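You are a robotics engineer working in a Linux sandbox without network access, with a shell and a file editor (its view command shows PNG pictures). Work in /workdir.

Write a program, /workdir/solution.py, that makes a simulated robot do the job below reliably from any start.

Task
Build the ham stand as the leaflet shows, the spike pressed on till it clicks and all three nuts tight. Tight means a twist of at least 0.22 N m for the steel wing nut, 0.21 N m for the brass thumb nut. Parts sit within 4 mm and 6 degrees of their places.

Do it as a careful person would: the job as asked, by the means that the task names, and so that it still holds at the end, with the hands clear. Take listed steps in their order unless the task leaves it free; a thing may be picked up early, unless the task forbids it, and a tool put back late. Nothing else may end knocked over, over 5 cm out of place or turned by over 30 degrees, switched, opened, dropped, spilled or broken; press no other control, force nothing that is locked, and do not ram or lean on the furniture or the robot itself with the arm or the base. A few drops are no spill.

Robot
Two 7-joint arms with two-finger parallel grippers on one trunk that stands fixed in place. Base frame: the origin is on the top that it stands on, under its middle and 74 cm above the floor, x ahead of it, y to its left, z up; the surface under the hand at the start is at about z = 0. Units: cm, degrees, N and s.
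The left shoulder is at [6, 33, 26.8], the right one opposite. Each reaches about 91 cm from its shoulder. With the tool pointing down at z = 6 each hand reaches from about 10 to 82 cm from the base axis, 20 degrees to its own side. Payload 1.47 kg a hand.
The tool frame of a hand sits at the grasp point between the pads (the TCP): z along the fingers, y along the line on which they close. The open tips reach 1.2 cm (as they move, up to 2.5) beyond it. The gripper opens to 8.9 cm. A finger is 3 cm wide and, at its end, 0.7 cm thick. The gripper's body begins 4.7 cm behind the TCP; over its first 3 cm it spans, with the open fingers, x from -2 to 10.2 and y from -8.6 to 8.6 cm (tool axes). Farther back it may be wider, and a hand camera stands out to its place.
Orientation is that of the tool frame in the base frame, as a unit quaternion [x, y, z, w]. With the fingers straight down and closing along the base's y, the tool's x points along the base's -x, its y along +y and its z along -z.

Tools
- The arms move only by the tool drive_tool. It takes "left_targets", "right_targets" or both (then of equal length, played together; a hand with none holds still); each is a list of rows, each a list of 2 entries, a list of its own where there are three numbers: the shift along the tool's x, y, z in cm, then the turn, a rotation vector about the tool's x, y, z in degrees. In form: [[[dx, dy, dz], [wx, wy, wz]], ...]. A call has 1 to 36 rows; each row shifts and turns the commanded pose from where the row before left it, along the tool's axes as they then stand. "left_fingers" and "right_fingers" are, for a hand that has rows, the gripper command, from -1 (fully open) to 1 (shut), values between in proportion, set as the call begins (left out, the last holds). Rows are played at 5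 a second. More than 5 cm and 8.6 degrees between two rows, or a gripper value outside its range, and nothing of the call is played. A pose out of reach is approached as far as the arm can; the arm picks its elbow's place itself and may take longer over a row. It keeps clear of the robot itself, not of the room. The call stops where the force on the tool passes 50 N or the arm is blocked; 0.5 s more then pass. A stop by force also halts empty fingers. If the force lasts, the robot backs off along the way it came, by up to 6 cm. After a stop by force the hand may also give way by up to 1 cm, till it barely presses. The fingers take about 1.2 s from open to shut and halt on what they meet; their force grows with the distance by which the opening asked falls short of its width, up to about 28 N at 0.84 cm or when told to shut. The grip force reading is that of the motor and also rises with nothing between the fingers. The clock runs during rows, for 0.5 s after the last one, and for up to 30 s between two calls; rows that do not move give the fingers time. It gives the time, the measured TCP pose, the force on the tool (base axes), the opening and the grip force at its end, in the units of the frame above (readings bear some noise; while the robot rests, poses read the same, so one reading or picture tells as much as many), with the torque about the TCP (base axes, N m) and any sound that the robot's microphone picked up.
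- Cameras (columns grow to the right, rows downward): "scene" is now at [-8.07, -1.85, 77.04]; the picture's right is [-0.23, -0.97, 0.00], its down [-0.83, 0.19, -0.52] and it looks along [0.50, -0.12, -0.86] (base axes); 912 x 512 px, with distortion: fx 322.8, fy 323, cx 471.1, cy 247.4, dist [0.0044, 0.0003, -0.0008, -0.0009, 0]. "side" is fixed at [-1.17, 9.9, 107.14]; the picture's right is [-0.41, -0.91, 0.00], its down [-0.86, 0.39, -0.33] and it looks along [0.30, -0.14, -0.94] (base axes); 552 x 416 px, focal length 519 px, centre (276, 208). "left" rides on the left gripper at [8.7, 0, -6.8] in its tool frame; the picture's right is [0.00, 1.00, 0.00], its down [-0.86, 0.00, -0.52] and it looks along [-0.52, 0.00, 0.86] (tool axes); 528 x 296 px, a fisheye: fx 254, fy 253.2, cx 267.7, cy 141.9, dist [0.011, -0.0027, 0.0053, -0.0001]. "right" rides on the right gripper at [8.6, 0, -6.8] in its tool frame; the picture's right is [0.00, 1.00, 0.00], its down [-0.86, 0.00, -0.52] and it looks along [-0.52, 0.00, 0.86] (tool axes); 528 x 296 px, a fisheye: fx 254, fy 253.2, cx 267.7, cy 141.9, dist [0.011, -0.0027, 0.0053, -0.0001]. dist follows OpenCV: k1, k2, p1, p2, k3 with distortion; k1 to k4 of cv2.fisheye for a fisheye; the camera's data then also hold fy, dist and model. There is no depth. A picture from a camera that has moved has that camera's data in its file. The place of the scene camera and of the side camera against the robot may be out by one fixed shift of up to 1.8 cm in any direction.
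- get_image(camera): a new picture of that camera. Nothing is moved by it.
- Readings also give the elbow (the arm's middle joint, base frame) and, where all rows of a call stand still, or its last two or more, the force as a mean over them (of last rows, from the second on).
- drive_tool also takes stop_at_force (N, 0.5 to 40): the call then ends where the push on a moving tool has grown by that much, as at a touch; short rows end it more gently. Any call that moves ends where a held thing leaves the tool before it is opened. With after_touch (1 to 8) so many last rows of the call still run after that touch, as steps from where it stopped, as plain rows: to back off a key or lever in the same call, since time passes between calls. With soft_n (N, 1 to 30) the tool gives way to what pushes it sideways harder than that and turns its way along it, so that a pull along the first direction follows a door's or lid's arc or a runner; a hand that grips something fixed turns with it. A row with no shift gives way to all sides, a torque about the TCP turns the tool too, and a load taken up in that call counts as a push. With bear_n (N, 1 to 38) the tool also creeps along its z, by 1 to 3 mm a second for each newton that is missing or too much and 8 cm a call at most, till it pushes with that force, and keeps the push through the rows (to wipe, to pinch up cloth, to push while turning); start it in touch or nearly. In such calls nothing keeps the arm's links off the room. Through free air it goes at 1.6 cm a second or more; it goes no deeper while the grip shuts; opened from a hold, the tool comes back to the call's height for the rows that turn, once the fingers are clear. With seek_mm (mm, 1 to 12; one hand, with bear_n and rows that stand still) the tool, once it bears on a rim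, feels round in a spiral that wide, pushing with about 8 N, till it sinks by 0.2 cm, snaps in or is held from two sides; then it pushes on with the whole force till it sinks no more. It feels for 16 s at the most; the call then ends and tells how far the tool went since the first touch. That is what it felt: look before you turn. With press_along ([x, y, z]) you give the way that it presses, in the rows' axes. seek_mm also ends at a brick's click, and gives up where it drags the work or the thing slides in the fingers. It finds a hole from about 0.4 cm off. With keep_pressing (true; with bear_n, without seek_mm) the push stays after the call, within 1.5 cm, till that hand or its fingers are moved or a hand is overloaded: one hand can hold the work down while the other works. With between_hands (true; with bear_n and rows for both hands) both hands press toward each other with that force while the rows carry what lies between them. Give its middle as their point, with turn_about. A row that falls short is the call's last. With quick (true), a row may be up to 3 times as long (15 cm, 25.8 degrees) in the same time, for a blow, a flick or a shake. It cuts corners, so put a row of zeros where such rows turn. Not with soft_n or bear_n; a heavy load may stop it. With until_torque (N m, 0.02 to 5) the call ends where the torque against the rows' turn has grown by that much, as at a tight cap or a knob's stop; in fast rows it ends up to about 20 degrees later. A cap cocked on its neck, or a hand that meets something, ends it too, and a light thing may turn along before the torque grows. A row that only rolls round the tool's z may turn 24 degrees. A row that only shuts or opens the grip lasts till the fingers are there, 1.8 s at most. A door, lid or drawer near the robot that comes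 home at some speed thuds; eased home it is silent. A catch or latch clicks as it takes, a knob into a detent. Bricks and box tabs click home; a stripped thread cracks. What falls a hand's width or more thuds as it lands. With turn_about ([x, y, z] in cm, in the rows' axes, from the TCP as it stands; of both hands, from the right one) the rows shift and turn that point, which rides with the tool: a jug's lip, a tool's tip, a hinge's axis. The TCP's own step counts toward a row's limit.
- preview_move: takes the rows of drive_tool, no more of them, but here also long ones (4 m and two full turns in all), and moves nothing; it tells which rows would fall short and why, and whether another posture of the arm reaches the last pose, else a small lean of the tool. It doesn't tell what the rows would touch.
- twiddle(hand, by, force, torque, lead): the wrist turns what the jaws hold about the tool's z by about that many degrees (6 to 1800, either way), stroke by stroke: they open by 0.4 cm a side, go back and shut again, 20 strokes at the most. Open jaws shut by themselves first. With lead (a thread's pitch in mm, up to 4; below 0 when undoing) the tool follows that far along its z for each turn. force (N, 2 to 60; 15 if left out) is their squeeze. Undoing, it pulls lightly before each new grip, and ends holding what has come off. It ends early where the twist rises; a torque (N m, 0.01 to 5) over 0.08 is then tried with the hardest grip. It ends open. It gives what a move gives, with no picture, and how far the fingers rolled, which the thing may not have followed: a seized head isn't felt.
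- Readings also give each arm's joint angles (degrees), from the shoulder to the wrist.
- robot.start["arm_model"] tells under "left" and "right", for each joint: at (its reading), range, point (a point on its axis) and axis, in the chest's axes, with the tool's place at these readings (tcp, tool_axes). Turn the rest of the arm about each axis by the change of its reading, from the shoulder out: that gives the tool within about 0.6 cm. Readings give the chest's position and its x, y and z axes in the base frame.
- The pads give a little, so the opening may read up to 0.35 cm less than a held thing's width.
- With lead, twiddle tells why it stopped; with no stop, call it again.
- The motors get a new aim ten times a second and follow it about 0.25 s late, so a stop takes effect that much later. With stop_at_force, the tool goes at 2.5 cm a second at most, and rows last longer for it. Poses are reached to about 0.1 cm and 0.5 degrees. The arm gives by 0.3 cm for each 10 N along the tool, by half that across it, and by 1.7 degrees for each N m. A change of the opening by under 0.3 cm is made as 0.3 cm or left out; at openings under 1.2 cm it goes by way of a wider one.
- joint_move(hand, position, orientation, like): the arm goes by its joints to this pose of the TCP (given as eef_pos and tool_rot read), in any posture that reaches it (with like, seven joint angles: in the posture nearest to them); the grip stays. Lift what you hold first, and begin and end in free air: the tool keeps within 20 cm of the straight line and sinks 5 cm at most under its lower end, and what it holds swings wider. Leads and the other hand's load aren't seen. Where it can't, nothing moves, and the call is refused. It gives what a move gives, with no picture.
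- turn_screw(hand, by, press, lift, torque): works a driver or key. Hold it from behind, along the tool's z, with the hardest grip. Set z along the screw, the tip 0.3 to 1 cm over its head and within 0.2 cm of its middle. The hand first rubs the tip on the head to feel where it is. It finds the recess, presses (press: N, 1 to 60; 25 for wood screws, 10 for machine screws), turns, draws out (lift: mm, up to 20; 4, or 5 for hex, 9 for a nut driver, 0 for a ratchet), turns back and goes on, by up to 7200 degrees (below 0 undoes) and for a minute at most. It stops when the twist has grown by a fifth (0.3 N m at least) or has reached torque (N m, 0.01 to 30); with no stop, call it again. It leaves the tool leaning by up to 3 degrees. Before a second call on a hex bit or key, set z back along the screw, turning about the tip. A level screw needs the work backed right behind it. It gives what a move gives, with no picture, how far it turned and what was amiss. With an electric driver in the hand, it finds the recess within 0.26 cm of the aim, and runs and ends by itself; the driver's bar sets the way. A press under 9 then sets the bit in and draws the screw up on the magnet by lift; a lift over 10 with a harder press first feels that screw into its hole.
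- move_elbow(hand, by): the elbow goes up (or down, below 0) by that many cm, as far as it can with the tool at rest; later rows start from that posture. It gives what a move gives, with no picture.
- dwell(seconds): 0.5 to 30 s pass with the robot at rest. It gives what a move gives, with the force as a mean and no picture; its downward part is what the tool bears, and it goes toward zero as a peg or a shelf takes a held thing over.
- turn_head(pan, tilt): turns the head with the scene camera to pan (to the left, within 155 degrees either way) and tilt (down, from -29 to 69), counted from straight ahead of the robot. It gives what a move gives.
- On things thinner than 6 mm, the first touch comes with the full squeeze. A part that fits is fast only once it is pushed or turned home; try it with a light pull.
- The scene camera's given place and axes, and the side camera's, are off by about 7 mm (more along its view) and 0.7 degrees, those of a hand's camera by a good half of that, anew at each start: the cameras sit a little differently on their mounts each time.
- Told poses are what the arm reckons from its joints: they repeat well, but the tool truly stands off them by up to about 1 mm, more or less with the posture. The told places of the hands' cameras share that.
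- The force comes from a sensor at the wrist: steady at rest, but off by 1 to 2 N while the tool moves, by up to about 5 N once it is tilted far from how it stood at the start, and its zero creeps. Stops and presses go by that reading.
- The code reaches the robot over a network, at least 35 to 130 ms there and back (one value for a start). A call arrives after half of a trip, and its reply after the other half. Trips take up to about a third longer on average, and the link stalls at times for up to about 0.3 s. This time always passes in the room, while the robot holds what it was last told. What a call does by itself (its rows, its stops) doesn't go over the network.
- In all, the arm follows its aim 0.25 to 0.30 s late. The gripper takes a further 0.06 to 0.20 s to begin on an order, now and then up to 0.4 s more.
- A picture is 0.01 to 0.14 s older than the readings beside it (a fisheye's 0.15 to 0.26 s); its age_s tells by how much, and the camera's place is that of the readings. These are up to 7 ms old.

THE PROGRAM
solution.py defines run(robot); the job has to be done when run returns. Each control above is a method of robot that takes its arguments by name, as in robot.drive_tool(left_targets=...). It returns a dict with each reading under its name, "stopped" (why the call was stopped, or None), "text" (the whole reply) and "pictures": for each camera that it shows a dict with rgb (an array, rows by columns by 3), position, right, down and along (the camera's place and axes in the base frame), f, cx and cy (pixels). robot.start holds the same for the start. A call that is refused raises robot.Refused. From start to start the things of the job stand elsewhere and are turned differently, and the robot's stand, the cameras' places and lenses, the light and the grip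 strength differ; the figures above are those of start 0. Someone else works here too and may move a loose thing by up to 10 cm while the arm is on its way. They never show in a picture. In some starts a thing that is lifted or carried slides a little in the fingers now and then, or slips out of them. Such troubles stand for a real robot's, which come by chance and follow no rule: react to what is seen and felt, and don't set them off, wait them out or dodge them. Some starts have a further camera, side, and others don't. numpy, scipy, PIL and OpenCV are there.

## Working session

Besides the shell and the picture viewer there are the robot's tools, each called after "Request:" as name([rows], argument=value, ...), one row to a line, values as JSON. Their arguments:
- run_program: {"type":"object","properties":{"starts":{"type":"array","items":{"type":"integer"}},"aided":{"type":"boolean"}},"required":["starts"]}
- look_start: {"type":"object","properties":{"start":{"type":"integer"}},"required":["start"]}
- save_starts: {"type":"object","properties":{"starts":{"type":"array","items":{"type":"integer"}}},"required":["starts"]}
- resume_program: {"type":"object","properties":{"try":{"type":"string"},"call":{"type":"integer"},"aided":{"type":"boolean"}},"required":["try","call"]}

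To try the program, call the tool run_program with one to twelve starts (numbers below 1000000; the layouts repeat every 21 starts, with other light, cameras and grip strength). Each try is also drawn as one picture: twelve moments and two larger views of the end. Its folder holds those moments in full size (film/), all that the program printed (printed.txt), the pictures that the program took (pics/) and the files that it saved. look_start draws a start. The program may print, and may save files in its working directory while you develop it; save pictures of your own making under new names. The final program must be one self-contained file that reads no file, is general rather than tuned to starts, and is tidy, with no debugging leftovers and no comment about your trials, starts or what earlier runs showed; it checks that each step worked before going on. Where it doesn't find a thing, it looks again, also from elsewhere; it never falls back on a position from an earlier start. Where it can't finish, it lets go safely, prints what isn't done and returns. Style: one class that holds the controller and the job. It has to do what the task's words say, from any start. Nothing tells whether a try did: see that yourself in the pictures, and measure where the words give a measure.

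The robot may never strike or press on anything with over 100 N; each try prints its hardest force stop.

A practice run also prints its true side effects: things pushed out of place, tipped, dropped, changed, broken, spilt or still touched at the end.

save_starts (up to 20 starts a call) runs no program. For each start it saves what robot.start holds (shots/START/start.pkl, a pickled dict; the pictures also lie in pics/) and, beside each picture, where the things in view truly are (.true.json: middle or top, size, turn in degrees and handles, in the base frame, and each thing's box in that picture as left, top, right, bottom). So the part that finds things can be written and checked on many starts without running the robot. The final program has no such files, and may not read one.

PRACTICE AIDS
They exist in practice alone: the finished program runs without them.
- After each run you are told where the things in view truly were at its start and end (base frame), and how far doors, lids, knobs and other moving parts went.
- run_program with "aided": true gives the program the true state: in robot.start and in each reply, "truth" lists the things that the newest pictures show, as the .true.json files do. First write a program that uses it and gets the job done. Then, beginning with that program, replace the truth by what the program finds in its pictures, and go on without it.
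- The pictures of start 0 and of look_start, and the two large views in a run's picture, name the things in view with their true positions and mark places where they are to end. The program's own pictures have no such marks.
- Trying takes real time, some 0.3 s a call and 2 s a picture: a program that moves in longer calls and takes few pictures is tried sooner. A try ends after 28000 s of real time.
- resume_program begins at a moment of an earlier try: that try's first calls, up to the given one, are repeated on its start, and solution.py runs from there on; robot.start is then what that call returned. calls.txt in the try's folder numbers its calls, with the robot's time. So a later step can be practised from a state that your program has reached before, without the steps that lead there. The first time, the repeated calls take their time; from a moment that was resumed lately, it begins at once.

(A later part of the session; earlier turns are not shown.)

```bash
cd /workdir; cat src/a_geom.py src/b_robot.py src/c2_pictures.py src/c3_head.py src/i_main.py
```

```text
"""Builds the ham stand with two arms. Lengths are in cm, angles in degrees, forces in N."""
from contextlib import contextmanager, suppress
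from itertools import product
from types import SimpleNamespace as Record

import cv2
import numpy as np
from scipy.sparse.csgraph import dijkstra
from scipy.spatial import ConvexHull
from scipy.spatial.transform import Rotation

X, Y, Z = np.eye(3)


@contextmanager
def supposed(record, **values):
    """Gives a record other values for a while."""
    kept = {name: getattr(record, name) for name in values}
    vars(record).update(values)
    try:
        yield
    finally:
        vars(record).update(kept)


def unit(vectors):
    vectors = np.asarray(vectors, float)
    return vectors / (np.linalg.norm(vectors, axis=-1, keepdims=True) + 1e-12)


def pose(at=(0, 0, 0), axes=None):
    matrix = np.eye(4)
    matrix[:3, 3] = at
    if axes is not None:
        matrix[:3, :3] = axes
    return matrix


def shift(x=0.0, y=0.0, z=0.0):
    return pose((x, y, z))


def turn(axis, degrees):
    return pose(axes=Rotation.from_rotvec(unit(axis) * degrees, degrees=True).as_matrix())


def inverse(matrix):
    return np.linalg.inv(matrix)


def upended(up):
    """The turn that points this direction of a frame straight up."""
    axis = np.cross(up, Z)
    return turn(axis if axis.any() else Y, tilt(unit(up)))


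def tilt(directions):
    """The angle between each unit vector and straight up."""
    return np.degrees(np.arccos(np.clip(directions[..., 2], -1, 1)))


def carry(matrix, points):
    """Points of a frame, expressed in the frame that the pose (or each of many) is given in."""
    return points @ np.swapaxes(matrix[..., :3, :3], -1, -2) + matrix[..., None, :3, 3]


def turn_between(first, second):
    """Rotation vector from one pose to another, in the first one's axes."""
    return Rotation.from_matrix(first[:3, :3].T @ second[:3, :3]).as_rotvec(degrees=True)


def gap_between(first, second):
    """Distance and angle between two poses."""
    return (np.linalg.norm(first[:3, 3] - second[:3, 3]),
            np.linalg.norm(turn_between(first, second)))


def alike(poses, other):
    """Which poses lie near another one and are headed much the same way."""
    return ((np.linalg.norm((poses - other)[:, :3, 3], axis=1) < 14)
            & (poses[:, :3, 0] @ other[:3, 0] > 0.6))


def nudged(matrix, step):
    """Poses shifted by step[:3] and turned about their own origins by step[3:] (radians)."""
    moved = matrix.copy()
    moved[..., :3, :3] = Rotation.from_rotvec(step[..., 3:]).as_matrix() @ matrix[..., :3, :3]
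    moved[..., :3, 3] += step[..., :3]
    return moved


def solid(corners, odd=False):
    """A convex body with its faces and edges; an odd one is not of its thing's main colour."""
    corners = np.array(corners, float).reshape(-1, 3)
    hull = ConvexHull(corners)
    edges = []
    for face, others in enumerate(hull.neighbors):
        for k, other in enumerate(others):
            first, second = hull.equations[face, :3], hull.equations[other, :3]
            if other > face and first @ second < 0.9999:
                start, end = corners[np.delete(hull.simplices[face], k)]
                edges.append((start, end, first, second))
    return Record(corners=corners[hull.vertices], edges=edges, odd=odd,
                  triangles=corners[hull.simplices], normals=hull.equations[:, :3],
                  planes=np.unique(hull.equations.round(5), axis=0))


def box(xs, ys, zs, odd=False):
    return solid([(x, y, z) for x in xs for y in ys for z in zs], odd)


def slab(outline, axis, ends, odd=False):
    """A flat outline, drawn out along the axis with this index."""
    return solid([np.insert(np.array(point, float), axis, end)
                  for point in outline for end in ends], odd)


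def circle(radius, z, x=0.0, y=0.0, sides=24):
    angles = np.arange(sides) * 2 * np.pi / sides
    return np.c_[x + radius * np.cos(angles), y + radius * np.sin(angles), np.full(sides, z)]


def lathe(profile, odd=False, x=0.0, y=0.0, sides=24):
    return solid([circle(radius, z, x, y, sides) for radius, z in profile], odd)


def rectangle(x, length, width, z, bevel=0.0):
    a, b = length / 2, width / 2
    quarter = [(a - bevel + bevel * np.cos(t), b - bevel + bevel * np.sin(t))
               for t in np.linspace(0, np.pi / 2, 5 if bevel else 1)]
    half = quarter + [(-u, v) for u, v in quarter[::-1]]
    return np.array([(x + u, v, z) for u, v in half + [(-u, -v) for u, v in half]])


def depth_in(body, points):
    """How deep points lie in a convex body; negative outside, and then at most their distance."""
    return -(points @ body.planes[:, :3].T + body.planes[:, 3]).max(axis=-1)


def overlap(model, at, thing):
    """What share of a model at this pose would lie inside a thing."""
    points = carry(inverse(thing.pose) @ at, model.skin - 0.2 * model.facing)
    return np.mean(np.max([depth_in(body, points) for body in thing.shape.solids], axis=0) > 0)


def free_shares(model, eye, points, margin):
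    """How much of the way from an eye to each point lies before the model, grown by a margin."""
    rays = points - eye
    nearest = np.clip(rays @ (model.middle - eye) / (rays ** 2).sum(axis=1), 0, 1)
    near = np.flatnonzero(np.linalg.norm(eye + nearest[:, None] * rays - model.middle, axis=1)
                          < model.radius + 2 * abs(margin))
    shares = np.ones(len(points))
    for body in model.solids if len(near) else ():
        outside = body.planes[:, :3] @ eye + body.planes[:, 3] - margin
        closing = -rays[near] @ body.planes[:, :3].T + 1e-12
        crossing = outside / closing
        enters = np.where(closing > 0, crossing, 0).max(axis=1, initial=0)
        leaves = np.where(closing < 0, crossing, 1).min(axis=1, initial=1)
        shares[near] = np.minimum(shares[near], np.where(enters < leaves, enters, 1))
    return shares


def shadowed(model, eye, points, margin):
    """Which points the model hides from an eye; all in the model's frame."""
    return free_shares(model, eye, points, margin) < 1


def edge_points(solids, rims, spacing):
    """Rows of point, direction, the two faces' normals and sharpness, along all open edges."""
    lines = [(*edge, body) for body in solids for edge in body.edges]
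    for points, normal in rims:
        lines += [(a, b, normal, normal, None) for a, b in zip(points, np.roll(points, 1, axis=0))]
    rows = []
    for start, end, first, second, body in lines:
        count = max(1, round(np.linalg.norm(end - start) / spacing))
        points = start + np.outer((np.arange(count) + 0.5) / count, end - start)
        keep = np.ones(count, bool)
        for face, other in ((first, second), (second, first)) if body else ():
            beyond = points + 0.04 * unit(other - face * (face @ other)) - 0.02 * face
            for neighbour in solids:
                if neighbour is not body:
                    keep &= depth_in(neighbour, beyond) < 0
        sharp = body is None or first @ second < 0.8
        rows += [np.r_[point, unit(end - start), first, second, sharp] for point in points[keep]]
    return np.array(rows)


def skin_points(solids, count=260):
    """Points spread over the faces of the bodies that have the thing's own colour, and normals."""
    own = [body for body in solids if not body.odd]
    triangles = np.vstack([body.triangles for body in own])
    normals = np.vstack([body.normals for body in own])
    sides = triangles[:, 1:] - triangles[:, :1]
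    areas = np.cumsum(np.linalg.norm(np.cross(sides[:, 0], sides[:, 1]), axis=1))
    chosen = np.searchsorted(areas, (np.arange(count) + 0.5) / count * areas[-1])
    shares = np.arange(count)[:, None] * (0.7549, 0.5698) % 1
    shares = np.where(shares.sum(axis=1, keepdims=True) > 1, 1 - shares, shares)
    return triangles[chosen, 0] + (shares[..., None] * sides[chosen]).sum(axis=1), normals[chosen]


def shape(solids, rims=(), spacing=0.2, blunt=False):
    """A thing's model: convex bodies, and points on their faces, edges and the rims of holes.

    A rim is a closed line and the normal of the face that it lies in. Blunt edges show only where
    they hide something.
    """
    rows = edge_points(solids, rims, spacing)
    skin, facing = skin_points(solids)
    corners = np.vstack([body.corners for body in solids])
    middle = (corners.min(axis=0) + corners.max(axis=0)) / 2
    _, sparse = np.unique(np.floor(rows[:, :3] / 0.6), axis=0, return_index=True)
    radius = np.linalg.norm(corners - middle, axis=1).max()
    odd = Record(solids=[body for body in solids if body.odd], middle=middle, radius=radius)
    return Record(solids=solids, corners=corners, middle=middle, radius=radius, odd=odd, skin=skin,
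                  facing=facing, points=rows[:, :3], tangents=rows[:, 3:6], probes=rows[sparse, :3],
                  normals=rows[:, 6:12].reshape(-1, 2, 3), sharp=rows[:, 12] > blunt)
HANDS = ("left", "right")
DOWN = turn(Y, 180)
OPEN = 8.89
STILL = [[0, 0, 0], [0, 0, 0]]
EYE = np.array([8.65, 0.0, -6.8])
EYE_TILT = 31.0
PARKED = np.array([0, -25, 0, 100, 0, 105, 0.0])
SWIVELS = ((0, 0), (30, 0), (-30, 0), (60, 0), (-60, 0), (45, 1), (-45, 1), (70, 1), (-70, 1))
FINEST_TURN = 0.45
BERTH = 3.0
GUARD = 0.95
GAPE = 1.6
SWEEP = 5.0
HOVER = 7.0
LIFT = 5.0
DRAG = 3.0
MOUNT_SPREAD = (0.6, 0.6, 0.6, 0.012, 0.012, 0.012)
ANYHOW = (1, 1, 1, 12, 12, 12)
RESTING = (2, 2, 0.05, 0.2, 0.2, 20)
STANDING = (0.5, 0.5, 0.05, 0.1, 0.1, 1)
MORTISED = (0.1, 0.1, 0.04, 0.12, 0.12, 0.3)
SEATED = (0.1, 0.1, 0.2, 1, 1.5, 1)
PERCHED = (0.1, 0.1, 0.2, 2, 2, 5)
HELD = (0.06, 0.04, 0.05, 0.3, 0.4, 0.3)
SLID = (0.02, 0.04, 0.3, 0.3, 0.5, 0.3)
TWIST = 0.3
RETRIES = ((0, 0), (0, 0), (0.16, 0), (-0.16, 0), (0, 0.13), (0, -0.13), (0.32, 0), (-0.32, 0))
TABLE_AREA = ((-15, -105), (100, 105))

# Balls (link, x, y, z, radius) round the right arm as it points straight up, from its shoulder.
ARM_BALLS = np.array([
    (0, 0, 0, -24, 6.3), (0, -7, 0, -24, 3.5), (0, 0, 0, -17, 5.0), (1, 0, 0, -11, 5.0),
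    (1, 0, 0, -5.5, 5.0), (1, 0, 0, 0, 5.4), (2, 0, 7.5, 0, 5.0), (2, 0, 7.5, 6, 5.0),
    (2, 0, 6, 11, 5.2), (2, 0, 1, 11, 5.4), (2, 0, 0, 17, 5.0), (3, 1, 0, 22, 5.0),
    (3, 5.25, 0, 29.3, 5.4), (4, 5.25, -6.5, 29.3, 4.8), (4, 1.5, -6.5, 34, 4.8),
    (4, -2.5, -4.5, 39, 4.8), (4, -2.5, 0, 40, 4.8), (4, -2.5, 0, 46, 4.6),
    (5, -2.5, -1, 51, 4.6), (5, -2.5, -5.5, 55, 4.0), (5, -2.5, -7, 59.5, 3.6),
    (5, -2.5, -6.5, 63.6, 4.0), (6, -2.5, 0, 63.6, 4.6), (6, -8.5, 0, 64.5, 5.0),
    (6, -10.1, 0, 70, 4.4)])
# Balls (x, y, z, radius) round the gripper in the tool frame, and round the trunk.
HAND_BALLS = np.array([
    (0, 0, -14.5, 4.6), (0, 2, -10.5, 3.9), (0, -2, -10.5, 3.9), (0, 2.6, -6.5, 3.3),
    (0, -2.6, -6.5, 3.3), (-4.2, 0, -10.2, 3.0), (5.5, 0, -11, 1.6), (9.5, 0, -8.5, 2.4)])
TRUNK_BALLS = np.array([(0, 0, 2, 5.6), (1.5, 0, 6.5, 5.2), (-5, 0, 9, 5.0)]
                       + [(-2 - z / 10, 0, z, 3.6) for z in range(11, 80, 4)])


def viewpoint(target, heading, lean, distance):
    """The tool's pose whose camera looks at a target from so far off, leaning to this heading."""
    return (pose(target) @ turn(Z, heading) @ turn(Y, lean) @ shift(z=distance)
            @ turn(Z, 180) @ turn(Y, EYE_TILT) @ DOWN @ pose(-EYE))


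def fingertip(width):
    """How far the tips reach beyond the TCP: the fingers swing on links."""
    return np.sqrt(5.5 ** 2 - (width / 2 - 0.9) ** 2) - 3.0


def gaping(width):
    """The opening with which the fingers come to grip this width; none if they stay shut."""
    return min(width + GAPE, OPEN) if width else 0


def finger_bodies(width):
    tip, inner = fingertip(width), width / 2
    bodies = [solid([(a * x, b * y, z) for x, y, z in ((2.9, 5.1, -4.7), (3.9, 4.7, -15.5))
                     for a in (1, -1) for b in (1, -1)])]
    for side in (1, -1):
        knuckle = [(1.6, inner + 0.1, tip - 4.1), (1.6, inner + 1.6, tip - 3.9),
                   (0.9, 5.1 + 0.4 * width, tip - 6.0), (0.9, 5.1 + 0.4 * width, tip - 8.0),
                   (1.6, inner * 0.6 + 0.4, -4.9)]
        bodies += [box((-1.55, 1.55), (side * inner, side * (inner + 0.7)), (tip - 4.1, tip)),
                   box((-1.3, 1.3), (side * (inner + 0.7), side * (inner + 1.35)),
                       (tip - 4.1, tip - 1.25)),
                   solid([(s * x, side * y, z) for x, y, z in knuckle for s in (1, -1)])]
    return bodies


def fingers(width):
    return shape(finger_bodies(width), spacing=0.7)


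def gripper(width):
    camera = [(7.7, -7.9), (10.2, -6.5), (11.5, -8.7), (9.0, -10.2)]
    stalk = [(3.5, -11.6), (8.2, -8.7), (8.8, -9.8), (3.5, -13.0)]
    return shape(finger_bodies(width) + [box((-6.1, -3), (-2.1, 2.1), (-12, -8.3)),
                 slab(camera, 1, (-1.6, 1.6)), slab(stalk, 1, (-0.6, 0.6))], spacing=0.7)


# Each material's ranges of warmth, greenness and lightness: logarithms against the blue table.
MATERIALS = {
    "table": ((-0.25, 0.16), (-0.07, 0.07), (-0.8, 0.4)),
    "wood": ((0.7, 1.4), (-0.055, 0.07), (-0.8, 1.0)),
    "brown": ((0.56, 1.4), (-0.2, -0.05), (-1.8, -0.15)),
    "red": ((0.7, 3.0), (-1.5, -0.22), (-2.0, 0.5)),
    "brass": ((0.7, 3.0), (0.075, 1.0), (-1.2, 1.0)),
    "black": ((0.27, 0.56), (-0.12, 0.03), (-2.0, -0.22)),
    "steel": ((0.17, 0.62), (-0.1, 0.04), (0.13, 2.0)),
    "pale": ((0.3, 1.5), (-0.3, 0.2), (-1.0, 2.0))}


def material_maps(rgb):
    """For each material, how surely each pixel shows it, from 0 to 255."""
    logs = np.log(cv2.GaussianBlur(rgb.astype(np.float32), (0, 0), 0.7) + 6)
    blueness = np.where(logs[..., 1] > np.log(45), logs[..., 2] - logs[..., 0], -1)
    table = np.median(logs[blueness >= np.percentile(blueness, 98) - 0.15], axis=0)
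    red, green, blue = np.moveaxis(logs - table, 2, 0)
    features = (red - blue, green - (red + blue) / 2, (red + green + blue) / 3)
    return {name: np.uint8(255 * np.prod(
        [np.clip(0.5 + np.minimum(value - low, high - value) / blur, 0, 1)
         for value, (low, high), blur in zip(features, ranges, (0.14, 0.04, 0.2))], axis=0))
        for name, ranges in MATERIALS.items()}


def pixels(lens, points):
    """Where points of a fisheye camera's own frame lie in its picture."""
    off_axis = np.hypot(points[..., 0], points[..., 1]) + 1e-9
    angle = np.arctan2(off_axis, points[..., 2])
    scale = angle * np.polyval([*lens["dist"][::-1], 1], angle ** 2) / off_axis
    return points[..., :2] * scale[..., None] * (lens["f"], lens["fy"]) + (lens["cx"], lens["cy"])


def sight_lines(lens, places):
    """The directions, in a fisheye camera's own frame, that pixels look along."""
    flat = (places - (lens["cx"], lens["cy"])) / (lens["f"], lens["fy"])
    angle = radius = np.linalg.norm(flat, axis=-1, keepdims=True)
    for _ in range(4):
        angle = radius / np.polyval([*lens["dist"][::-1], 1], angle ** 2)
    return np.concatenate([unit(flat) * np.sin(angle), np.cos(angle)], axis=-1)


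def sample(image, places, smooth=cv2.INTER_LINEAR):
    """The image at a table of pixel places; zero beyond its border."""
    return cv2.remap(np.asarray(image, np.float32), np.asarray(places, np.float32), None, smooth)


def nearest_edges(image, places, across, window):
    """How far across its line each place lies from the picture's edge there, and how clear it is."""
    steps = np.arange(-window - 1.5, window + 1.6, 0.5)
    lines = places[:, None] + steps[:, None] * across[:, None]
    along = across[:, None, ::-1] * (0.8, -0.8)
    profile = sample(image, np.hstack([lines - along, lines, lines + along]), cv2.INTER_CUBIC)
    profile = profile.reshape(len(places), 3, len(steps), 3).mean(axis=1)
    slope = np.linalg.norm(profile[:, 3:] - profile[:, :-3], axis=2) / 1.5
    steps = (steps[4:-1] + steps[1:-4]) / 2
    before, here, after = slope[:, :-2], slope[:, 1:-1], slope[:, 2:]
    merit = here * ((here >= before) & (here > after)) * np.exp(-(steps / window) ** 2 / 0.72)
    best = np.arange(len(places)), merit.argmax(axis=1)
    fraction = 0.25 * (before - after) / np.minimum(before - 2 * here + after, -1e-6)
    return (steps[best[1]] + np.clip(fraction[best], -0.5, 0.5),
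            np.clip((here[best] - 3) / 12, 0, 1) * (merit[best] > 0))


class HamStand:
    """Finds the parts with the hands' cameras and builds the stand, step by step.

    A thing has a pose (where it is or was last; sure, if it has been seen there). While it is held
    it has a hand and a grip, its pose in the tool frame. Once mounted it has a host and a seat,
    its pose in the host's frame. Whatever goes amiss raises a RuntimeError and is tried again.
    """

    def __init__(self, robot):
        self.robot = robot
        self.readings = dict(robot.start)
        self.arms = {hand: self.read_arm(hand) for hand in HANDS}
        self.mounts = {hand: np.eye(4) for hand in HANDS}
        self.calibrated, self.chance = set(), np.random.default_rng(0)
        self.grippers, self.barred = {}, []
        self.settled, self.parking, self.clicked = True, False, False
        self.table = Record(pose=np.eye(4), half=np.array([150, 150]))
        self.things = [Record(kind=kind, shape=kind.shape, pose=None, sure=False, hand=None,
                              grip=None, anchor=None, plan=None, host=None, seat=None, done=False,
                              staged=[])
                       for kind in [BOARD, LEAFLET] + [step[0] for step in STEPS]]
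        self.board = self.things[0]


def run(robot):
    HamStand(robot).build()
```

```bash
cd /workdir; cat src/c_parts.py
```

```text
# The parts. Each has its origin under its middle, as it stands in the finished ham stand.
BOARD_TOP = 3.1
STUDS = (-16.5, -9.2)
RODS = (-4.3, 4.3)
MORTISE = 12.5
ALL_ROUND = np.vstack([circle(np.cos(angle), np.sin(angle), sides=int(20 * np.cos(angle)))
                       for angle in np.linspace(-1.41, 1.41, 10)])


def holds(point, axis, width, cost=0.0, also=()):
    """The tool's poses in a part's frame that shut the fingers on a point, and their costs.

    The pads have to cover the further points too.
    """
    axis = unit(axis)
    forward = unit(np.cross(axis, Z + 1e-6 * Y))
    tools, costs = [], []
    for side in (1, -1):
        square = pose(point, np.c_[side * forward, side * axis, np.cross(forward, axis)])
        for angle in range(0, 360, 5):
            for depth, shallow in ((1.5, 0), (1.0, 0.3), (0.6, 0.7), (0.35, 1.5)):
                for aside in (0, 0.5, -0.5, 1, -1):
                    tools.append(square @ turn(Y, angle) @ shift(aside, 0, depth - fingertip(width)))
                    costs.append(cost + shallow + 1.2 * abs(aside))
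    xs, _, zs = carry(inverse(np.array(tools)), np.array([point, *also])).T
    covered = ((np.abs(xs) < 1.35) & (zs < fingertip(width) - 0.3)).all(axis=0)
    return Record(tools=np.array(tools)[covered], costs=np.array(costs)[covered], width=width)


def toppled(model, weight, ups):
    """For each direction of a model that is let go pointing up: the one that ends up on top."""
    arms = model.corners - weight
    for step in np.geomspace(0.08, 0.0005, 300):
        lowest = arms[(ups @ arms.T).argmin(axis=1)]
        ups = unit(ups + step * unit(lowest - ups * (lowest * ups).sum(axis=1, keepdims=True)))
    return ups


def on_table(model, turned):
    """The pose with this turn in which a model touches the table, its middle over the origin."""
    turned = pose(axes=turned[:3, :3])
    x, y, _ = carry(turned, model.middle[None])[0]
    return shift(-x, -y, -carry(turned, model.corners)[:, 2].min()) @ turned


def stances(model, weight):
    """Ways to let a part go on the table: the tilt in which it comes to rest, a cost, the pose."""
    found = []
    for axis in (X, Y):
        poses = [on_table(model, turn(axis, angle)) for angle in range(0, 360, 5)]
        ups = np.array([at[2, :3] for at in poses])
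        rests = toppled(model, weight, ups)
        tipping = np.degrees(np.arccos(np.clip((ups * rests).sum(axis=1), -1, 1)))
        for k, at in enumerate(poses):
            near = rests[(k + np.array([-2, 2])) % len(poses)]
            if tipping[k] < 1 or tipping[k] < 42 and (near @ rests[k]).min() > 0.9:
                found.append((tilt(rests[k]), tipping[k] / 8, at))
    return found


def on_its_hub(part, at):
    """Whether this is a wing nut that lies on its side, free to roll till a wing stops it."""
    return part is WING_NUT and abs(at[2, 2]) < 0.2 and abs(at[2, 0]) > 0.88


def squared(part, at):
    """Much the same pose, with a spacer right way up and what lies rolled to a standard angle."""
    if part is SPACER and at[2, 2] < 0:
        at = at @ pose(2 * part.shape.middle) @ turn(X, 180)
    roll = np.degrees(np.arctan2(at[2, 1], at[2, 0]))
    if part.round and tilt(at[:3, 2]) > 5:
        return at @ turn(Z, roll)
    if on_its_hub(part, at):
        roll = (roll + 90) % 180 - 90
        return at @ turn(Z, roll - 19 * round(roll / 19))
    return at


def settled(part, at):
    """Where a part comes to rest when it is let go at this pose on the table."""
    corners = carry(at, part.shape.corners)
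    foot = corners[corners[:, 2] < corners[:, 2].min() + 0.05].mean(axis=0)
    up = (at[2, :3] * (1, 1, 0) if on_its_hub(part, at)
          else toppled(part.shape, part.weight, at[None, 2, :3])[0])
    at = squared(part, pose(foot) @ upended(at[:3, :3] @ up) @ pose(-foot) @ at)
    return shift(z=-carry(at, part.shape.corners)[:, 2].min()) @ at


def grounded(part, at):
    """A sighted pose, put right where the part all but rests on the table."""
    at = squared(part, at)
    if part.grips and abs(carry(at, part.shape.corners)[:, 2].min()) < 0.3:
        rest = settled(part, at)
        if rest[2, :3] @ at[2, :3] > 0.995:
            return rest
    return at


def steadied(part, was, at):
    """A pose that is measured anew, with the former tilt and height unless the part has tipped."""
    middle, up = pose(carry(at, part.shape.middle[None])[0]), at[:3, :3] @ was[2, :3]
    if tilt(up) > 12:
        return grounded(part, at)
    at = middle @ upended(up) @ inverse(middle) @ at
    return shift(z=was[2, 3] - at[2, 3]) @ at


def sits_in(at, seat):
    return at[2, 3] < seat[2, 3] + 0.3 and tilt(at[:3, 2]) < 4.5


def aspects(model):
    """Points on a model and just off its edges, and which of them show from each way all round."""
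    some = slice(None, None, len(model.points) // 200 + 1)
    margin = max(0.4, model.radius / 14)
    skin, halo = model.skin[::2], model.points[some] + margin * unit(model.normals[some].sum(axis=1))
    halo = halo[np.max([depth_in(body, halo) for body in model.solids], axis=0) < -margin / 2]
    eyes = model.middle + 60 * ALL_ROUND
    return Record(points=np.vstack([skin, halo]), facing=model.facing[::2].T,
                  shown=np.array([~shadowed(model, eye, skin, -0.03) for eye in eyes]),
                  clear=np.array([~shadowed(model, eye, 3 * halo - 2 * eye, margin / 3) for eye in eyes]))


def kind(name, colour, model, weight=None, turns=1, ups=(Z,), laid=1, alike=(), grips=(),
         entry=0.0, pitch=0.0):
    """A sort of part: its look, its centre of weight, its symmetry, and how it can be gripped.

    It looks the same in so many turns about z, and from afar much alike at some other angles. It
    can rest with any of the ups on top, and is laid out in one of the first few of these ways. A
    grip is a point, the line on which the fingers close there, the width, and a cost. It meets
    what takes it at the height entry over its seat.
    """
    return Record(name=name, colour=colour, shape=model, weight=weight, round=turns > 10,
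                  rests=np.array([on_table(model, upended(up)) for up in ups]), laid=laid,
                  alike=alike, entry=entry, pitch=pitch, grips=[holds(*grip) for grip in grips],
                  stances=stances(model, weight) if grips else [], aspects=aspects(model),
                  symmetries=np.array([turn(Z, 360 * k / turns) for k in range(turns)]))


def holes(radius, z, places):
    return [(circle(radius, z, x, y), Z) for x, y in places]


def mirrored(outline, axis, ends):
    return [slab([(side * y, z) for y, z in outline], axis, ends) for side in (1, -1)]


def tub(foot, rim, inside, floor):
    """The floor and the four walls between two rounded rectangles and a plain one inside."""
    walls = [solid([*np.roll(foot, -2 - 5 * k, axis=0)[:6], *np.roll(rim, -2 - 5 * k, axis=0)[:6],
                    *np.roll(inside, -k, axis=0)[:2]]) for k in range(4)]
    return walls + [solid([foot, foot + floor * Z])]


ROD_PLACES = [(0, y) for y in RODS]
BOARD = kind("board", "wood", shape(
    [box(xs, (-7.5, 7.5), (0.32, BOARD_TOP)) for xs in ((-21, -5.75), (3.35, 21))]
    + [box((-5.75, 3.35), ys, (0.32, top))
       for ys, top in (((-7.5, -2.85), BOARD_TOP), ((-2.85, 2.85), 1.1), ((2.85, 7.5), BOARD_TOP))]
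    + [box((-18, 18), (-5, 5), (0, 0.32), True)]
    + [lathe([(0.37, BOARD_TOP), (0.37, 4.2), (0.3, 4.4)], True, x, sides=12) for x in STUDS],
    [(rectangle(x, length, width, BOARD_TOP), Z) for x, length, width in (
        (MORTISE, 2.88, 6.88), (MORTISE - 4.24, 4.06, 1.66), (MORTISE + 4.24, 4.06, 1.66))], 0.3))
LEAFLET = kind("leaflet", "pale", shape(
    [slab([(-9.65, 0.1), (5.35, 26.5), (5.55, 26.4), (-9.4, 0)], 0, (-21, 21)),
     box((-21, 21), (-9.65, 9.65), (0, 0.2)),
     slab([(-9.4, 0), (3.0, 22.0), (9.65, 0)], 0, (-0.2, 0.2), True)], spacing=0.6))
CRADLE = kind("cradle", "black", shape(
    [box((-5.64, 5.64), (-2.19, 2.19), (0, 0.38))]
    + mirrored([(1.8, 0.37), (5.8, 4.58), (6.19, 4.2), (2.19, 0.0)], 0, (-5.64, -0.68)),
    holes(0.465, 0.38, [(-3.15, 0), (4.15, 0)])), (-1.9, 0, 1.5), entry=1.3,
    ups=(Z, -Z, X, (-0.55, 0, -0.83)),
    grips=[((-3.16, side * 4.1, 2.4), X, 4.96) for side in (1, -1)] + [((2, 0, 0.19), Y, 4.38, 3)])
SPIKE = kind("spike", "steel", shape(
    [lathe([(0.8, 0), (0.8, 1.45), (0.14, 3.2)])], [(circle(0.41, 0), -Z)]), (0, 0, 1.22),
    turns=12, ups=(X, Z, (0.94, 0, -0.35)), entry=0.9,
    grips=[((0, 0, 0.95), Y, 1.6), ((0, 0, 1.6), Z, 3.2, 3)]
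    + [((0, -side * 0.33, 1.6), (0, side, 1.73), 3.24, 5) for side in (1, -1)])
THUMB_NUT = kind("brass thumb nut", "brass", shape(
    [lathe([(1.61, 0.6), (1.61, 1.8)], sides=10), lathe([(0.88, 0), (0.88, 0.6)])],
    holes(0.4, 1.8, [(0, 0)])), (0, 0, 1.08),
    turns=10, ups=(Z, -Z, Y, (0, 0.67, 0.75)), entry=0.9, pitch=0.125,
    grips=[((0, 0, 1.3), Y, 3.06), ((0, 0, 0.8), Y, 3.06, 1)])
CUP = kind("drip cup", "red", shape(
    tub(rectangle(0, 8.4, 5.04, 0, 0.65), rectangle(0, 8.96, 5.34, 3.25, 0.65),
        rectangle(0, 8.2, 4.6, 3.25), 0.28), blunt=True), (0, 0, 1.22),
    turns=2, ups=(Z, -Z, (0, 1, 0.09), (1, 0, 0.09)), entry=2.0,
    grips=[((0, 0, 2.9), Y, 5.5), ((0, 0, 1.2), Y, 5.4, 2), ((2.5, 0, 1.7), Y, 5.45, 3),
           ((0, 2.2, 1.69), Z, 3.38, 3)])
UPRIGHT = kind("upright", "wood", shape(
    [box((-1.4, 1.4), (-3.4, 3.4), (0, 1.8)),
     slab([(-4.15, 1.8), (4.15, 1.8), (5.6, 16.7), (-5.6, 16.7)], 0, (-1.39, 1.39))]
    + [lathe(profile, True, y=y, sides=12) for y in RODS for profile in (
        [(0.36, 16.7), (0.36, 22.45)], [(0.4, 22.45), (0.4, 24.1), (0.28, 24.3)])], spacing=0.3),
    (0, 0, 10.4), turns=2, ups=(Z, X, (0, 0.99, 0.1)), entry=1.8,
    grips=[((0, 0, 15.7), X, 2.8), ((0, 3.7, 11.5), X, 2.8, 4)])
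FOOT = shift(-1.4) @ turn(X, 90)  # its z is the edge that the lying upright is raised about
ROD_GRIPS = [holds((0, y, 21.5), Y, 0.72) for y in RODS]
BRACE = kind("brace", "brown", shape(
    [slab([(-1.98, 1.5), (-1.76, 0), (1.76, 0), (1.98, 1.5)], 1, (-0.78, 0.78)),
     slab([(-2.79, 1.5), (-2.72, 9.1), (-1.6, 9.1), (2.77, 2.9), (2.57, 1.5)], 1,
          (-0.78, 0.78))]), (-0.52, 0, 3.85), ups=(Z, Y, -Y, X, (-0.82, 0, -0.58)), alike=(180,), entry=1.5,
    grips=[((-0.5, 0, 5.4), Y, 1.6), ((1.3, 0, 3.6), Y, 1.6), ((-1.2, 0, 3.2), Y, 1.6, 2),
           ((0, 0, 2.9), X, 5.56, 3)])
SADDLE = kind("saddle", "brown", shape(
    [box((-1.69, 1.69), (-5.78, 5.78), (0, 1.19))]
    + mirrored([(0.35, 1.19), (3.0, 1.19), (3.0, 2.98), (2.5, 2.98)], 0, (-1.69, 1.69)),
    holes(0.47, 1.19, ROD_PLACES)), (0, 0, 0.97), turns=2, ups=(Z, X, -Z), entry=7.6,
    grips=[((0, 0, 0.9), X, 3.4), ((0, 0, 2.5), Y, 6.0, 4), ((0, 4.6, 0.6), X, 3.4, 7)])
SPACER = kind("spacer", "steel", shape(
    [lathe([(0.9, 0), (0.9, 4.4)])], holes(0.425, 4.4, [(0, 0)]) + [(circle(0.425, 0), -Z)]),
    (0, 0, 2.2), turns=12, ups=(Z, X), entry=6.4,
    grips=[((0, 0, 3.3), Y, 1.8), ((0, 0, 2.2), Z, 4.4, 5)])
BAR = kind("clamp bar", "steel", shape(
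    [box((-1.41, 1.41), (-5.8, 5.8), (0.73, 1.5)), box((-1.1, 1.1), (-2.7, 2.7), (0, 0.73), True)],
    holes(0.455, 1.5, ROD_PLACES)), (0, 0, 1.08),
    turns=2, ups=(Z, -Z, X, (0.92, 0, 0.39)), entry=2.0,
    grips=[((0, 0, 1.1), X, 2.8), ((0, 0, 0.6), X, 2.8, 4), ((0.6, 0, 0.75), Z, 1.5, 4),
           ((0, 4.4, 1.1), X, 2.8, 8)])
WING_NUT = kind("wing nut", "steel", shape(
    [lathe([(0.86, 0), (0.86, 1.31)])]
    + mirrored([(0.7, 0.31), (1.52, 0.65), (2.09, 1.53), (1.89, 2.39), (1.27, 2.26), (0.7, 1.31)],
               0, (-0.2, 0.2)),
    holes(0.42, 1.31, [(0, 0)]) + [(circle(0.43, 0), -Z)], 0.15), (0, 0, 0.89),
    turns=2, ups=(X, (0.95, 0.32, 0), (0.95, -0.32, 0), Z, -Z, (0.85, 0, -0.52)), laid=3,
    alike=(10, -10, 19, -19, 38, -38), entry=1.2, pitch=0.125,
    grips=[((0, 0, 0.9), X, 1.72), ((0, 0, 1.53), Y, 4.18),
           ((0, 0, 1.16), Z, 2.33, 8, [(0, -1.3, 2.3), (0, 1.3, 2.3)]), ((0, 0, 1.16), Z, 2.33, 14)]
    + [((-0.46, side * 0.15, 1.53), (0.34, side, 0), 4.09, 1, [(-0.2, -side * 2.09, 1.53)])
       for side in (1, -1)]
    + [((0, side * 0.4, 1.3), (0, side, 1), 3.64, 8) for side in (1, -1)])

# The leaflet's steps: the part, the part that takes it, and its seat in that one's frame.
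STEPS = [
    (CRADLE, BOARD, shift(-13.35, 0, BOARD_TOP)),
    (SPIKE, BOARD, shift(STUDS[0], 0, BOARD_TOP + 0.4)),
    (THUMB_NUT, BOARD, shift(STUDS[1], 0, BOARD_TOP + 0.4)),
    (CUP, BOARD, shift(-1.2, 0, BOARD_TOP - CUP.entry)),
    (UPRIGHT, BOARD, shift(MORTISE, 0, BOARD_TOP - UPRIGHT.entry)),
    (BRACE, BOARD, shift(MORTISE - 4.33, 0, BOARD_TOP - BRACE.entry) @ turn(Z, 180)),
    (BRACE, BOARD, shift(MORTISE + 4.33, 0, BOARD_TOP - BRACE.entry)),
    (SADDLE, UPRIGHT, shift(z=16.76)),
    *[(SPACER, UPRIGHT, shift(0, y, 18.0)) for y in RODS],
    (BAR, UPRIGHT, shift(z=21.67)),
    *[(WING_NUT, UPRIGHT, shift(0, y, 23.17)) for y in RODS]]
```

```bash
cd /workdir; cat src/h_job.py
```

```text
    # ------------------------------------------------------------------ handling

    def grasp(self, thing):
        """Grips a thing, looking on the way down whether it is still there."""
        plan, hand = thing.plan, thing.plan.hand
        self.set_opening(hand, gaping(plan.width))
        self.approach(hand, plan.start, plan.pick)
        thing.pose = plan.pick @ inverse(plan.tool)
        for back, step in ((3, 2.0), (0, 0.5)):
            if not self.confirm(thing, self.look(hand)):
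                self.lose(thing, "is no longer where it was")
            tool = thing.pose @ plan.tool
            if np.any(np.greater(gap_between(tool, plan.pick), (2, 25))) or self.touches(hand, tool):
                raise RuntimeError(f"the {thing.kind.name} lies otherwise than it seemed")
            if self.move(hand, tool @ shift(z=-back), step, stop_at_force=6):
                self.barred.append((hand, tool))
                self.lose(thing, "could not be reached: the fingers met something")
        off = inverse(self.tool(hand)) @ tool
        self.set_opening(hand, plan.width - 0.3 if thing.kind is CUP else 0)
        self.debug("gripped", self.width(hand), plan.width, self.readings[hand + "_grip_force"], self.force(hand))  # DBG
        if self.is_empty(hand):
            self.barred.append((hand, tool))
            self.lose(thing, "is not between the fingers")
        thing.hand = hand
        thing.anchor = thing.grip = (shift(off[0, 3], 0, off[2, 3])
                                     @ turn(Y, turn_between(np.eye(4), off)[1]) @ inverse(plan.tool))

    def take(self, thing):
        """Grips and lifts a thing; one that is stuck on a rod has to come right off it."""
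        self.grasp(thing)
        hand = thing.hand
        if self.lift(hand, LIFT + thing.kind.entry * (thing.pose[2, 3] > 15), stop_at_force=14):
            self.barred.append((hand, thing.plan.pick))
            self.release(thing)
            self.lose(thing, "does not come away")
        self.regauge(thing)

    def held_pose(self, thing):
        return self.tool(thing.hand) @ thing.grip

    def has_shifted(self, thing):
        """Whether a held thing has turned, or slid so that the fingers would come lower than planned."""
        tool, planned = thing.plan.goal @ inverse(thing.grip), thing.plan.goal @ thing.plan.tool
        return gap_between(tool, planned)[1] > 6 or tool[2, 3] < planned[2, 3] - 0.3

    def bring(self, thing, goal, step=0.5):
        """Moves a held thing to a pose; a turn too fine for the arm is left out."""
        at = self.held_pose(thing)
        if gap_between(at, goal)[1] < FINEST_TURN:
            goal = pose(goal[:3, 3], at[:3, :3])
        return self.move(thing.hand, goal @ inverse(thing.grip), step, stop_at_force=8)

    def wind(self, hand, axle, angle, step=5.0, **options):
        """Turns the hand clockwise about a frame's z; tells whether the call was stopped."""
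        local, rows = inverse(self.tool(hand)) @ axle, int(np.clip(round(abs(angle) / step), 1, 36))
        return self.drive(hand, [[[0, 0, 0], (-angle / rows * local[:3, 2]).tolist()]] * rows,
                          turn_about=local[:3, 3].tolist(), **options)

    def release(self, thing):
        hand = thing.hand
        thing.pose, thing.hand = self.held_pose(thing), None
        self.set_opening(hand, self.width(hand) + GAPE)
        self.move(hand, self.tool(hand) @ shift(z=-HOVER), 1.5)

    def leave(self, thing):
        """Lets go of a thing that touches the table, and looks how it has come to rest."""
        hand = thing.hand
        self.release(thing)
        thing.pose = settled(thing.kind, thing.pose)
        thing.sure &= self.confirm(thing, self.look(hand))

    def stage(self, thing):
        """Sets a held thing down on the table; by touch alone if the hold is not understood."""
        plan, hand = thing.plan, thing.hand
        self.approach(hand, plan.end, plan.goal @ plan.tool)
        self.regauge(thing)
        if self.has_shifted(thing):
            raise RuntimeError(f"the {thing.kind.name} has shifted in the fingers")
        if thing.sure:
            self.bring(thing, shift(z=0.7) @ plan.goal, 1.0)
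        self.lift(hand, -2.2 if thing.sure else -LIFT - 2, 0.1, stop_at_force=2)
        thing.staged.append(plan.frame)
        self.debug("set down", self.height(thing.shape, self.held_pose(thing)))  # DBG
        self.leave(thing)

    def erect(self, upright):
        """Raises the lying upright by one of its rods, its foot staying on the table."""
        self.grasp(upright)
        foot = self.held_pose(upright) @ FOOT
        self.wind(upright.hand, foot, 90, 2.5, stop_at_force=25)
        self.debug("erected", self.held_pose(upright)[:3, 2:].T, self.force(upright.hand))  # DBG
        self.leave(upright)

    def drag(self, thing):
        """Moves a thing that lies too close to something else a little way into the open."""
        on_top = self.chance.random() < 0.3
        plan = self.plan_dragging(thing, on_top) or self.plan_dragging(thing, not on_top)
        if not plan:
            self.barred.clear()
            self.lose(thing, "is out of every hand's way")
        hand = plan.hand
        self.debug("drag", hand, plan.on_top, plan.way, plan.pick[:3, 2:].T)  # DBG
        self.set_opening(hand, 0)
        self.approach(hand, plan.start, plan.pick)
        self.move(hand, plan.pick, 0.4, stop_at_force=4)
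        rows = self.rows(hand, pose(plan.way) @ self.tool(hand), 0.2)
        if plan.on_top:
            self.drive(hand, [STILL] * 10 + rows, **self.bearing(hand, 4))
        else:
            self.drive(hand, rows, stop_at_force=10)
        self.debug("dragged", self.tool(hand)[:3, 3] - plan.pick[:3, 3], self.force(hand))  # DBG
        self.move(hand, self.tool(hand) @ shift(z=-HOVER), 1.5)
        thing.pose, thing.sure = pose(plan.way / 2) @ thing.pose, False

    # ------------------------------------------------------------------ mounting

    def aim(self, thing, host, seat, gap, sees_host):
        """Measures the hold and the host, and brings a held thing to this gap over its entry."""
        view = self.regauge(thing)
        if sees_host:
            self.check_host(host, view)
        if not thing.sure or self.has_shifted(thing):
            raise RuntimeError(f"the {thing.kind.name} has shifted in the fingers")
        self.bring(thing, shift(z=thing.kind.entry + gap) @ host.pose @ seat)

    def bearing(self, hand, force):
        return dict(bear_n=force, press_along=(-self.tool(hand)[2, :3]).tolist())

    def sink(self, thing, seat, force):
        """Lowers a held thing till it bears with this force, giving way to what guides it."""
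        for _ in range(4):
            before = self.held_pose(thing)[2, 3]
            rows = int(np.clip(10 + 3.2 * (before - seat[2, 3]), 10, 36))
            self.drive(thing.hand, [STILL] * rows, soft_n=2, **self.bearing(thing.hand, force))
            now = self.held_pose(thing)[2, 3]
            if now < seat[2, 3] + 0.12 or now > before - 0.1 or thing.kind.pitch:
                return

    def insert(self, thing, host):
        """Puts a held thing into its seat, a nut onto its thread; if it sticks, aims a bit aside."""
        plan, hand, kind = thing.plan, thing.hand, thing.kind
        seat = inverse(host.pose) @ plan.goal
        self.approach(hand, plan.end, plan.goal @ plan.tool)
        if kind.pitch:
            seat = seat @ turn(Z, 90)
            self.wind(hand, self.held_pose(thing), -90, 22.5)
        self.aim(thing, host, seat, 0.9, True)
        closing = unit((seat @ plan.tool)[:3, 1] * (1, 1, 0))
        for k, (across, along) in enumerate(RETRIES):
            aimed = pose(along * closing + across * np.cross(closing, Z)) @ seat
            self.aim(thing, host, aimed, 0.3, kind not in (SADDLE, BAR))
            self.debug("aimed", self.off(thing, host, seat))  # DBG
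            self.sink(thing, host.pose @ seat, 4 if kind.pitch else 8 if k else 5)
            self.debug("sunk", self.off(thing, host, seat))  # DBG
            gap = (self.held_pose(thing) - host.pose @ seat)[2, 3]
            if gap < kind.entry + 0.3 and self.catch(thing) if kind.pitch else gap < 0.5:
                thing.host, thing.seat = host, seat
                return
            self.lift(hand, kind.entry + 0.9 - (self.held_pose(thing) - host.pose @ seat)[2, 3])
        thing.sure, thing.plan.failed = False, True
        raise RuntimeError(f"the {kind.name} does not go onto its seat")

    def catch(self, nut):
        """Gives a held nut half a turn and tells by a light pull whether the thread has it."""
        hand, start = nut.hand, self.tool(nut.hand)
        self.wind(hand, self.held_pose(nut), 180, until_torque=TWIST, **self.bearing(hand, 3))
        self.rest()
        before = self.tool(hand)[2, 3]
        self.lift(hand, 0.6, 0.05, stop_at_force=4)
        self.debug("catch", before - start[2, 3], self.tool(hand)[2, 3] - before, self.force(hand))  # DBG
        if self.tool(hand)[2, 3] < before + 0.3:
            return True
        self.lift(hand, 0.6)
        self.wind(hand, self.held_pose(nut), -gap_between(start, self.tool(hand))[1], 20)
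        return False

    def twist(self, hand):
        return self.readings[hand + "_wrist_torque"][2]

    def stroke(self, nut):
        """Grips a nut and gives it half a turn; tells whether it has come tight on the way.

        Where the twist rises, the hand goes on in small steps, so as to read it at rest.
        """
        hand = nut.plan.hand
        start, idle = self.tool(hand), self.twist(hand)
        self.set_opening(hand, 0)
        if self.is_empty(hand):
            self.lose(nut, "is not on its thread")
        while True:
            left = 180 - (turn_between(start, self.tool(hand))[2] + 90) % 360 + 90
            if left < 3 or not self.wind(hand, nut.pose, left, until_torque=0.2):
                return False
            twists = [0, 0]
            for _ in range(24):
                self.wind(hand, nut.pose, 0.6)
                twists.append(self.twist(hand) - idle)
                self.debug("ramp", round(self.twist(hand) - idle, 2), turn_between(start, self.tool(hand))[2].round(1))  # DBG
                if np.mean(twists[-3:]) > TWIST:
                    return True

    def screw(self, nut):
        """Runs a nut down in half turns, letting go between them, until it is tight."""
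        plan, hand, host = nut.plan, nut.plan.hand, nut.host
        start = shift(z=plan.tool[2, 3]) @ nut.seat @ pose(axes=plan.tool[:3, :3])
        for count in range(24):
            gap = max((nut.pose - host.pose @ nut.seat)[2, 3] - nut.kind.pitch / 2, 0)
            back = (turn_between(self.tool(hand), host.pose @ start)[2] - 90) % 360 - 270
            self.drive(hand, [[[0, 0, 0], [0, 0, back / 9]]] * 9)
            if count % 3 == 0:
                self.check_host(host, self.look(hand))
            nut.pose = shift(z=gap) @ host.pose @ nut.seat
            self.move(hand, shift(z=gap) @ host.pose @ start)
            tight = self.stroke(nut)
            self.debug("stroke", count, round(gap, 2), tight, self.readings[hand + "_wrist_torque"], self.force(hand), self.width(hand))  # DBG
            self.set_opening(hand, SWEEP)
            if tight:
                return
        self.lose(nut, "does not get tight")

    def press(self, spike):
        """Takes the spike by its cone, where the fingers cannot slide off, and pushes till it clicks."""
        plan, hand = spike.plan, spike.plan.hand
        self.move(hand, spike.pose @ shift(z=2.4 + fingertip(1.0)) @ pose(axes=plan.tool[:3, :3]))
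        self.set_opening(hand, 0)
        self.debug("cone", self.width(hand), self.force(hand))  # DBG
        if not 0.6 < self.width(hand) < 1.45:
            self.lose(spike, "is not on its stud")
        for force in (14, 26, 38):
            if not self.clicked:
                self.drive(hand, [STILL] * 14, soft_n=2, **self.bearing(hand, force))
                self.debug("press", (self.tool(hand) @ shift(z=fingertip(1)) - spike.pose)[:3, 3], self.force(hand), self.width(hand), self.clicked)  # DBG
        if not self.clicked:
            self.lift(hand, -0.6, 0.05)
        self.set_opening(hand, plan.width + GAPE)
        if not self.clicked:
            self.lose(spike, "has not clicked")

    def finish(self, thing):
        """Lets go of a thing that is in its seat, makes it fast if it has to be, and checks it."""
        plan, hand, kind = thing.plan, thing.plan.hand, thing.kind
        in_hand, thing.hand = thing.hand, None
        if in_hand:
            thing.pose = self.tool(hand) @ thing.grip
        self.set_opening(hand, SWEEP if kind.pitch else plan.width + GAPE)
        if not in_hand:
            self.approach(hand, plan.end, plan.goal @ plan.tool)
            self.check_host(thing.host, self.look(hand))
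        if kind.pitch:
            self.screw(thing)
        self.note(thing, thing.host.pose @ thing.seat)
        if kind is SPIKE and not self.clicked:
            self.press(thing)
        self.move(hand, self.tool(hand) @ shift(z=-HOVER), 1.5)
        if not (kind.pitch or kind is SPIKE):
            self.check_seated(thing, self.look(hand))
        thing.done = True

    def recover(self):
        """Draws the hands out into free air: a loaded one upwards, an empty one along its fingers."""
        for hand in HANDS:
            load = self.load(hand)
            if not load and self.width(hand) < SWEEP:
                self.set_opening(hand, self.width(hand) + GAPE)
            for _ in range(4):
                if self.gaps(hand, self.joints(hand)[None])[3:].min() < -0.5:
                    tool = self.tool(hand)
                    self.move(hand, shift(z=3) @ tool if load else tool @ shift(z=-3), 1.0,
                              stop_at_force=20)
            if load:
                self.regauge(load)

    # ------------------------------------------------------------------- the job

    def choose(self, kind, seat):
        """The part to go on with: one that is in hand or half mounted, else the nearest."""
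        parts = [thing for thing in self.things if thing.kind is kind and not thing.done
                 and (thing.sure or thing.hand)]
        if not parts:
            raise RuntimeError(f"no {kind.name} is to be seen")
        return min(parts, key=lambda thing: (not (thing.hand or thing.host), thing.pose[2, 2] < 0.9,
                                             np.linalg.norm((thing.pose - seat)[:3, 3])))

    def advance(self, kind, host_kind, seat):
        """Does what a step of the leaflet needs next; tells whether the step is then done."""
        host = next(thing for thing in self.things if thing.kind is host_kind)
        for thing in self.missing():
            if thing.kind is kind and thing.pose is not None and host.sure:
                off = (thing.pose - host.pose @ seat) @ np.r_[kind.shape.middle, 1]
                if np.linalg.norm(off[:2]) < 3 and self.inspect_seat(thing, host, seat):
                    return True
        self.search()
        thing = self.choose(kind, host.pose @ seat)
        if not thing.host:
            self.fetch(thing, host, host.pose @ seat)
        if thing.host:
            self.checkpoint(f"in{sum(t.done for t in self.things)}")  # DBG
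            self.finish(thing)
        return thing.done

    def fetch(self, thing, host, seat):
        """Takes a thing to its seat or, if no hand can, to a better place."""
        if thing.hand:
            ready = thing.sure and not thing.plan.failed
        else:
            ready = tilt(thing.pose[:3, 2]) < 3
        flat = thing.kind is UPRIGHT and not thing.hand and abs(thing.pose[2, 0]) > 0.8
        seating = self.plan_seating(thing, seat) if ready else None
        plan = seating or (self.plan_erecting(thing) if flat else self.plan_staging(thing, seat))
        if not (plan or thing.hand):
            return self.drag(thing)
        if not plan:
            self.barred.clear()
            raise RuntimeError(f"the {thing.kind.name} cannot be put down anywhere")
        thing.plan = plan
        self.debug("plan", thing.kind.name, plan.hand, bool(seating), round(plan.cost, 1), plan.width, plan.goal[:3, 3], tilt(plan.goal[:3, 2]).round())  # DBG
        if flat:
            return self.erect(thing)
        if not thing.hand:
            self.take(thing)
            if not thing.sure or self.has_shifted(thing):
                return
        if seating:
            self.insert(thing, host)
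        else:
            self.stage(thing)

    def persist(self, action, *arguments):
        """Repeats an action until it tells that it is done, setting things right after setbacks."""
        for _ in range(25):
            try:
                if action(*arguments):
                    return
            except (RuntimeError, self.robot.Refused) as setback:
                print(f"Setback: {setback}.")
                self.debug("SETBACK", setback)  # DBG
                with suppress(RuntimeError, self.robot.Refused):
                    self.recover()
        raise RuntimeError("after too many setbacks")

    def let_go(self, thing):
        """Sets a held thing down at a free spot or, failing that, on whatever is under it."""
        with suppress(RuntimeError, self.robot.Refused):
            plan = self.plan_staging(thing, thing.pose)
            if plan:
                thing.plan = plan
                self.stage(thing)
        if thing.hand:
            with suppress(RuntimeError, self.robot.Refused):
                self.lift(thing.hand, -self.held_pose(thing)[2, 3] - 2, 0.5, stop_at_force=3)
                self.release(thing)

    def build(self):
        """Does the leaflet's steps in their order, and tells what is left if it cannot."""
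        try:
            self.persist(self.survey)
            self.report()  # DBG
            for step in STEPS:
                self.persist(self.advance, *step)
                self.checkpoint(f"done{sum(t.done for t in self.things) - 1}")  # DBG
            print("The ham stand is built.")
        except RuntimeError as failure:
            for thing in filter(None, map(self.load, HANDS)):
                self.let_go(thing)
            left = [thing.kind.name for thing in self.things[2:] if not thing.done]
            print(f"Stopped {failure}. Not mounted: {', '.join(left)}.")
```

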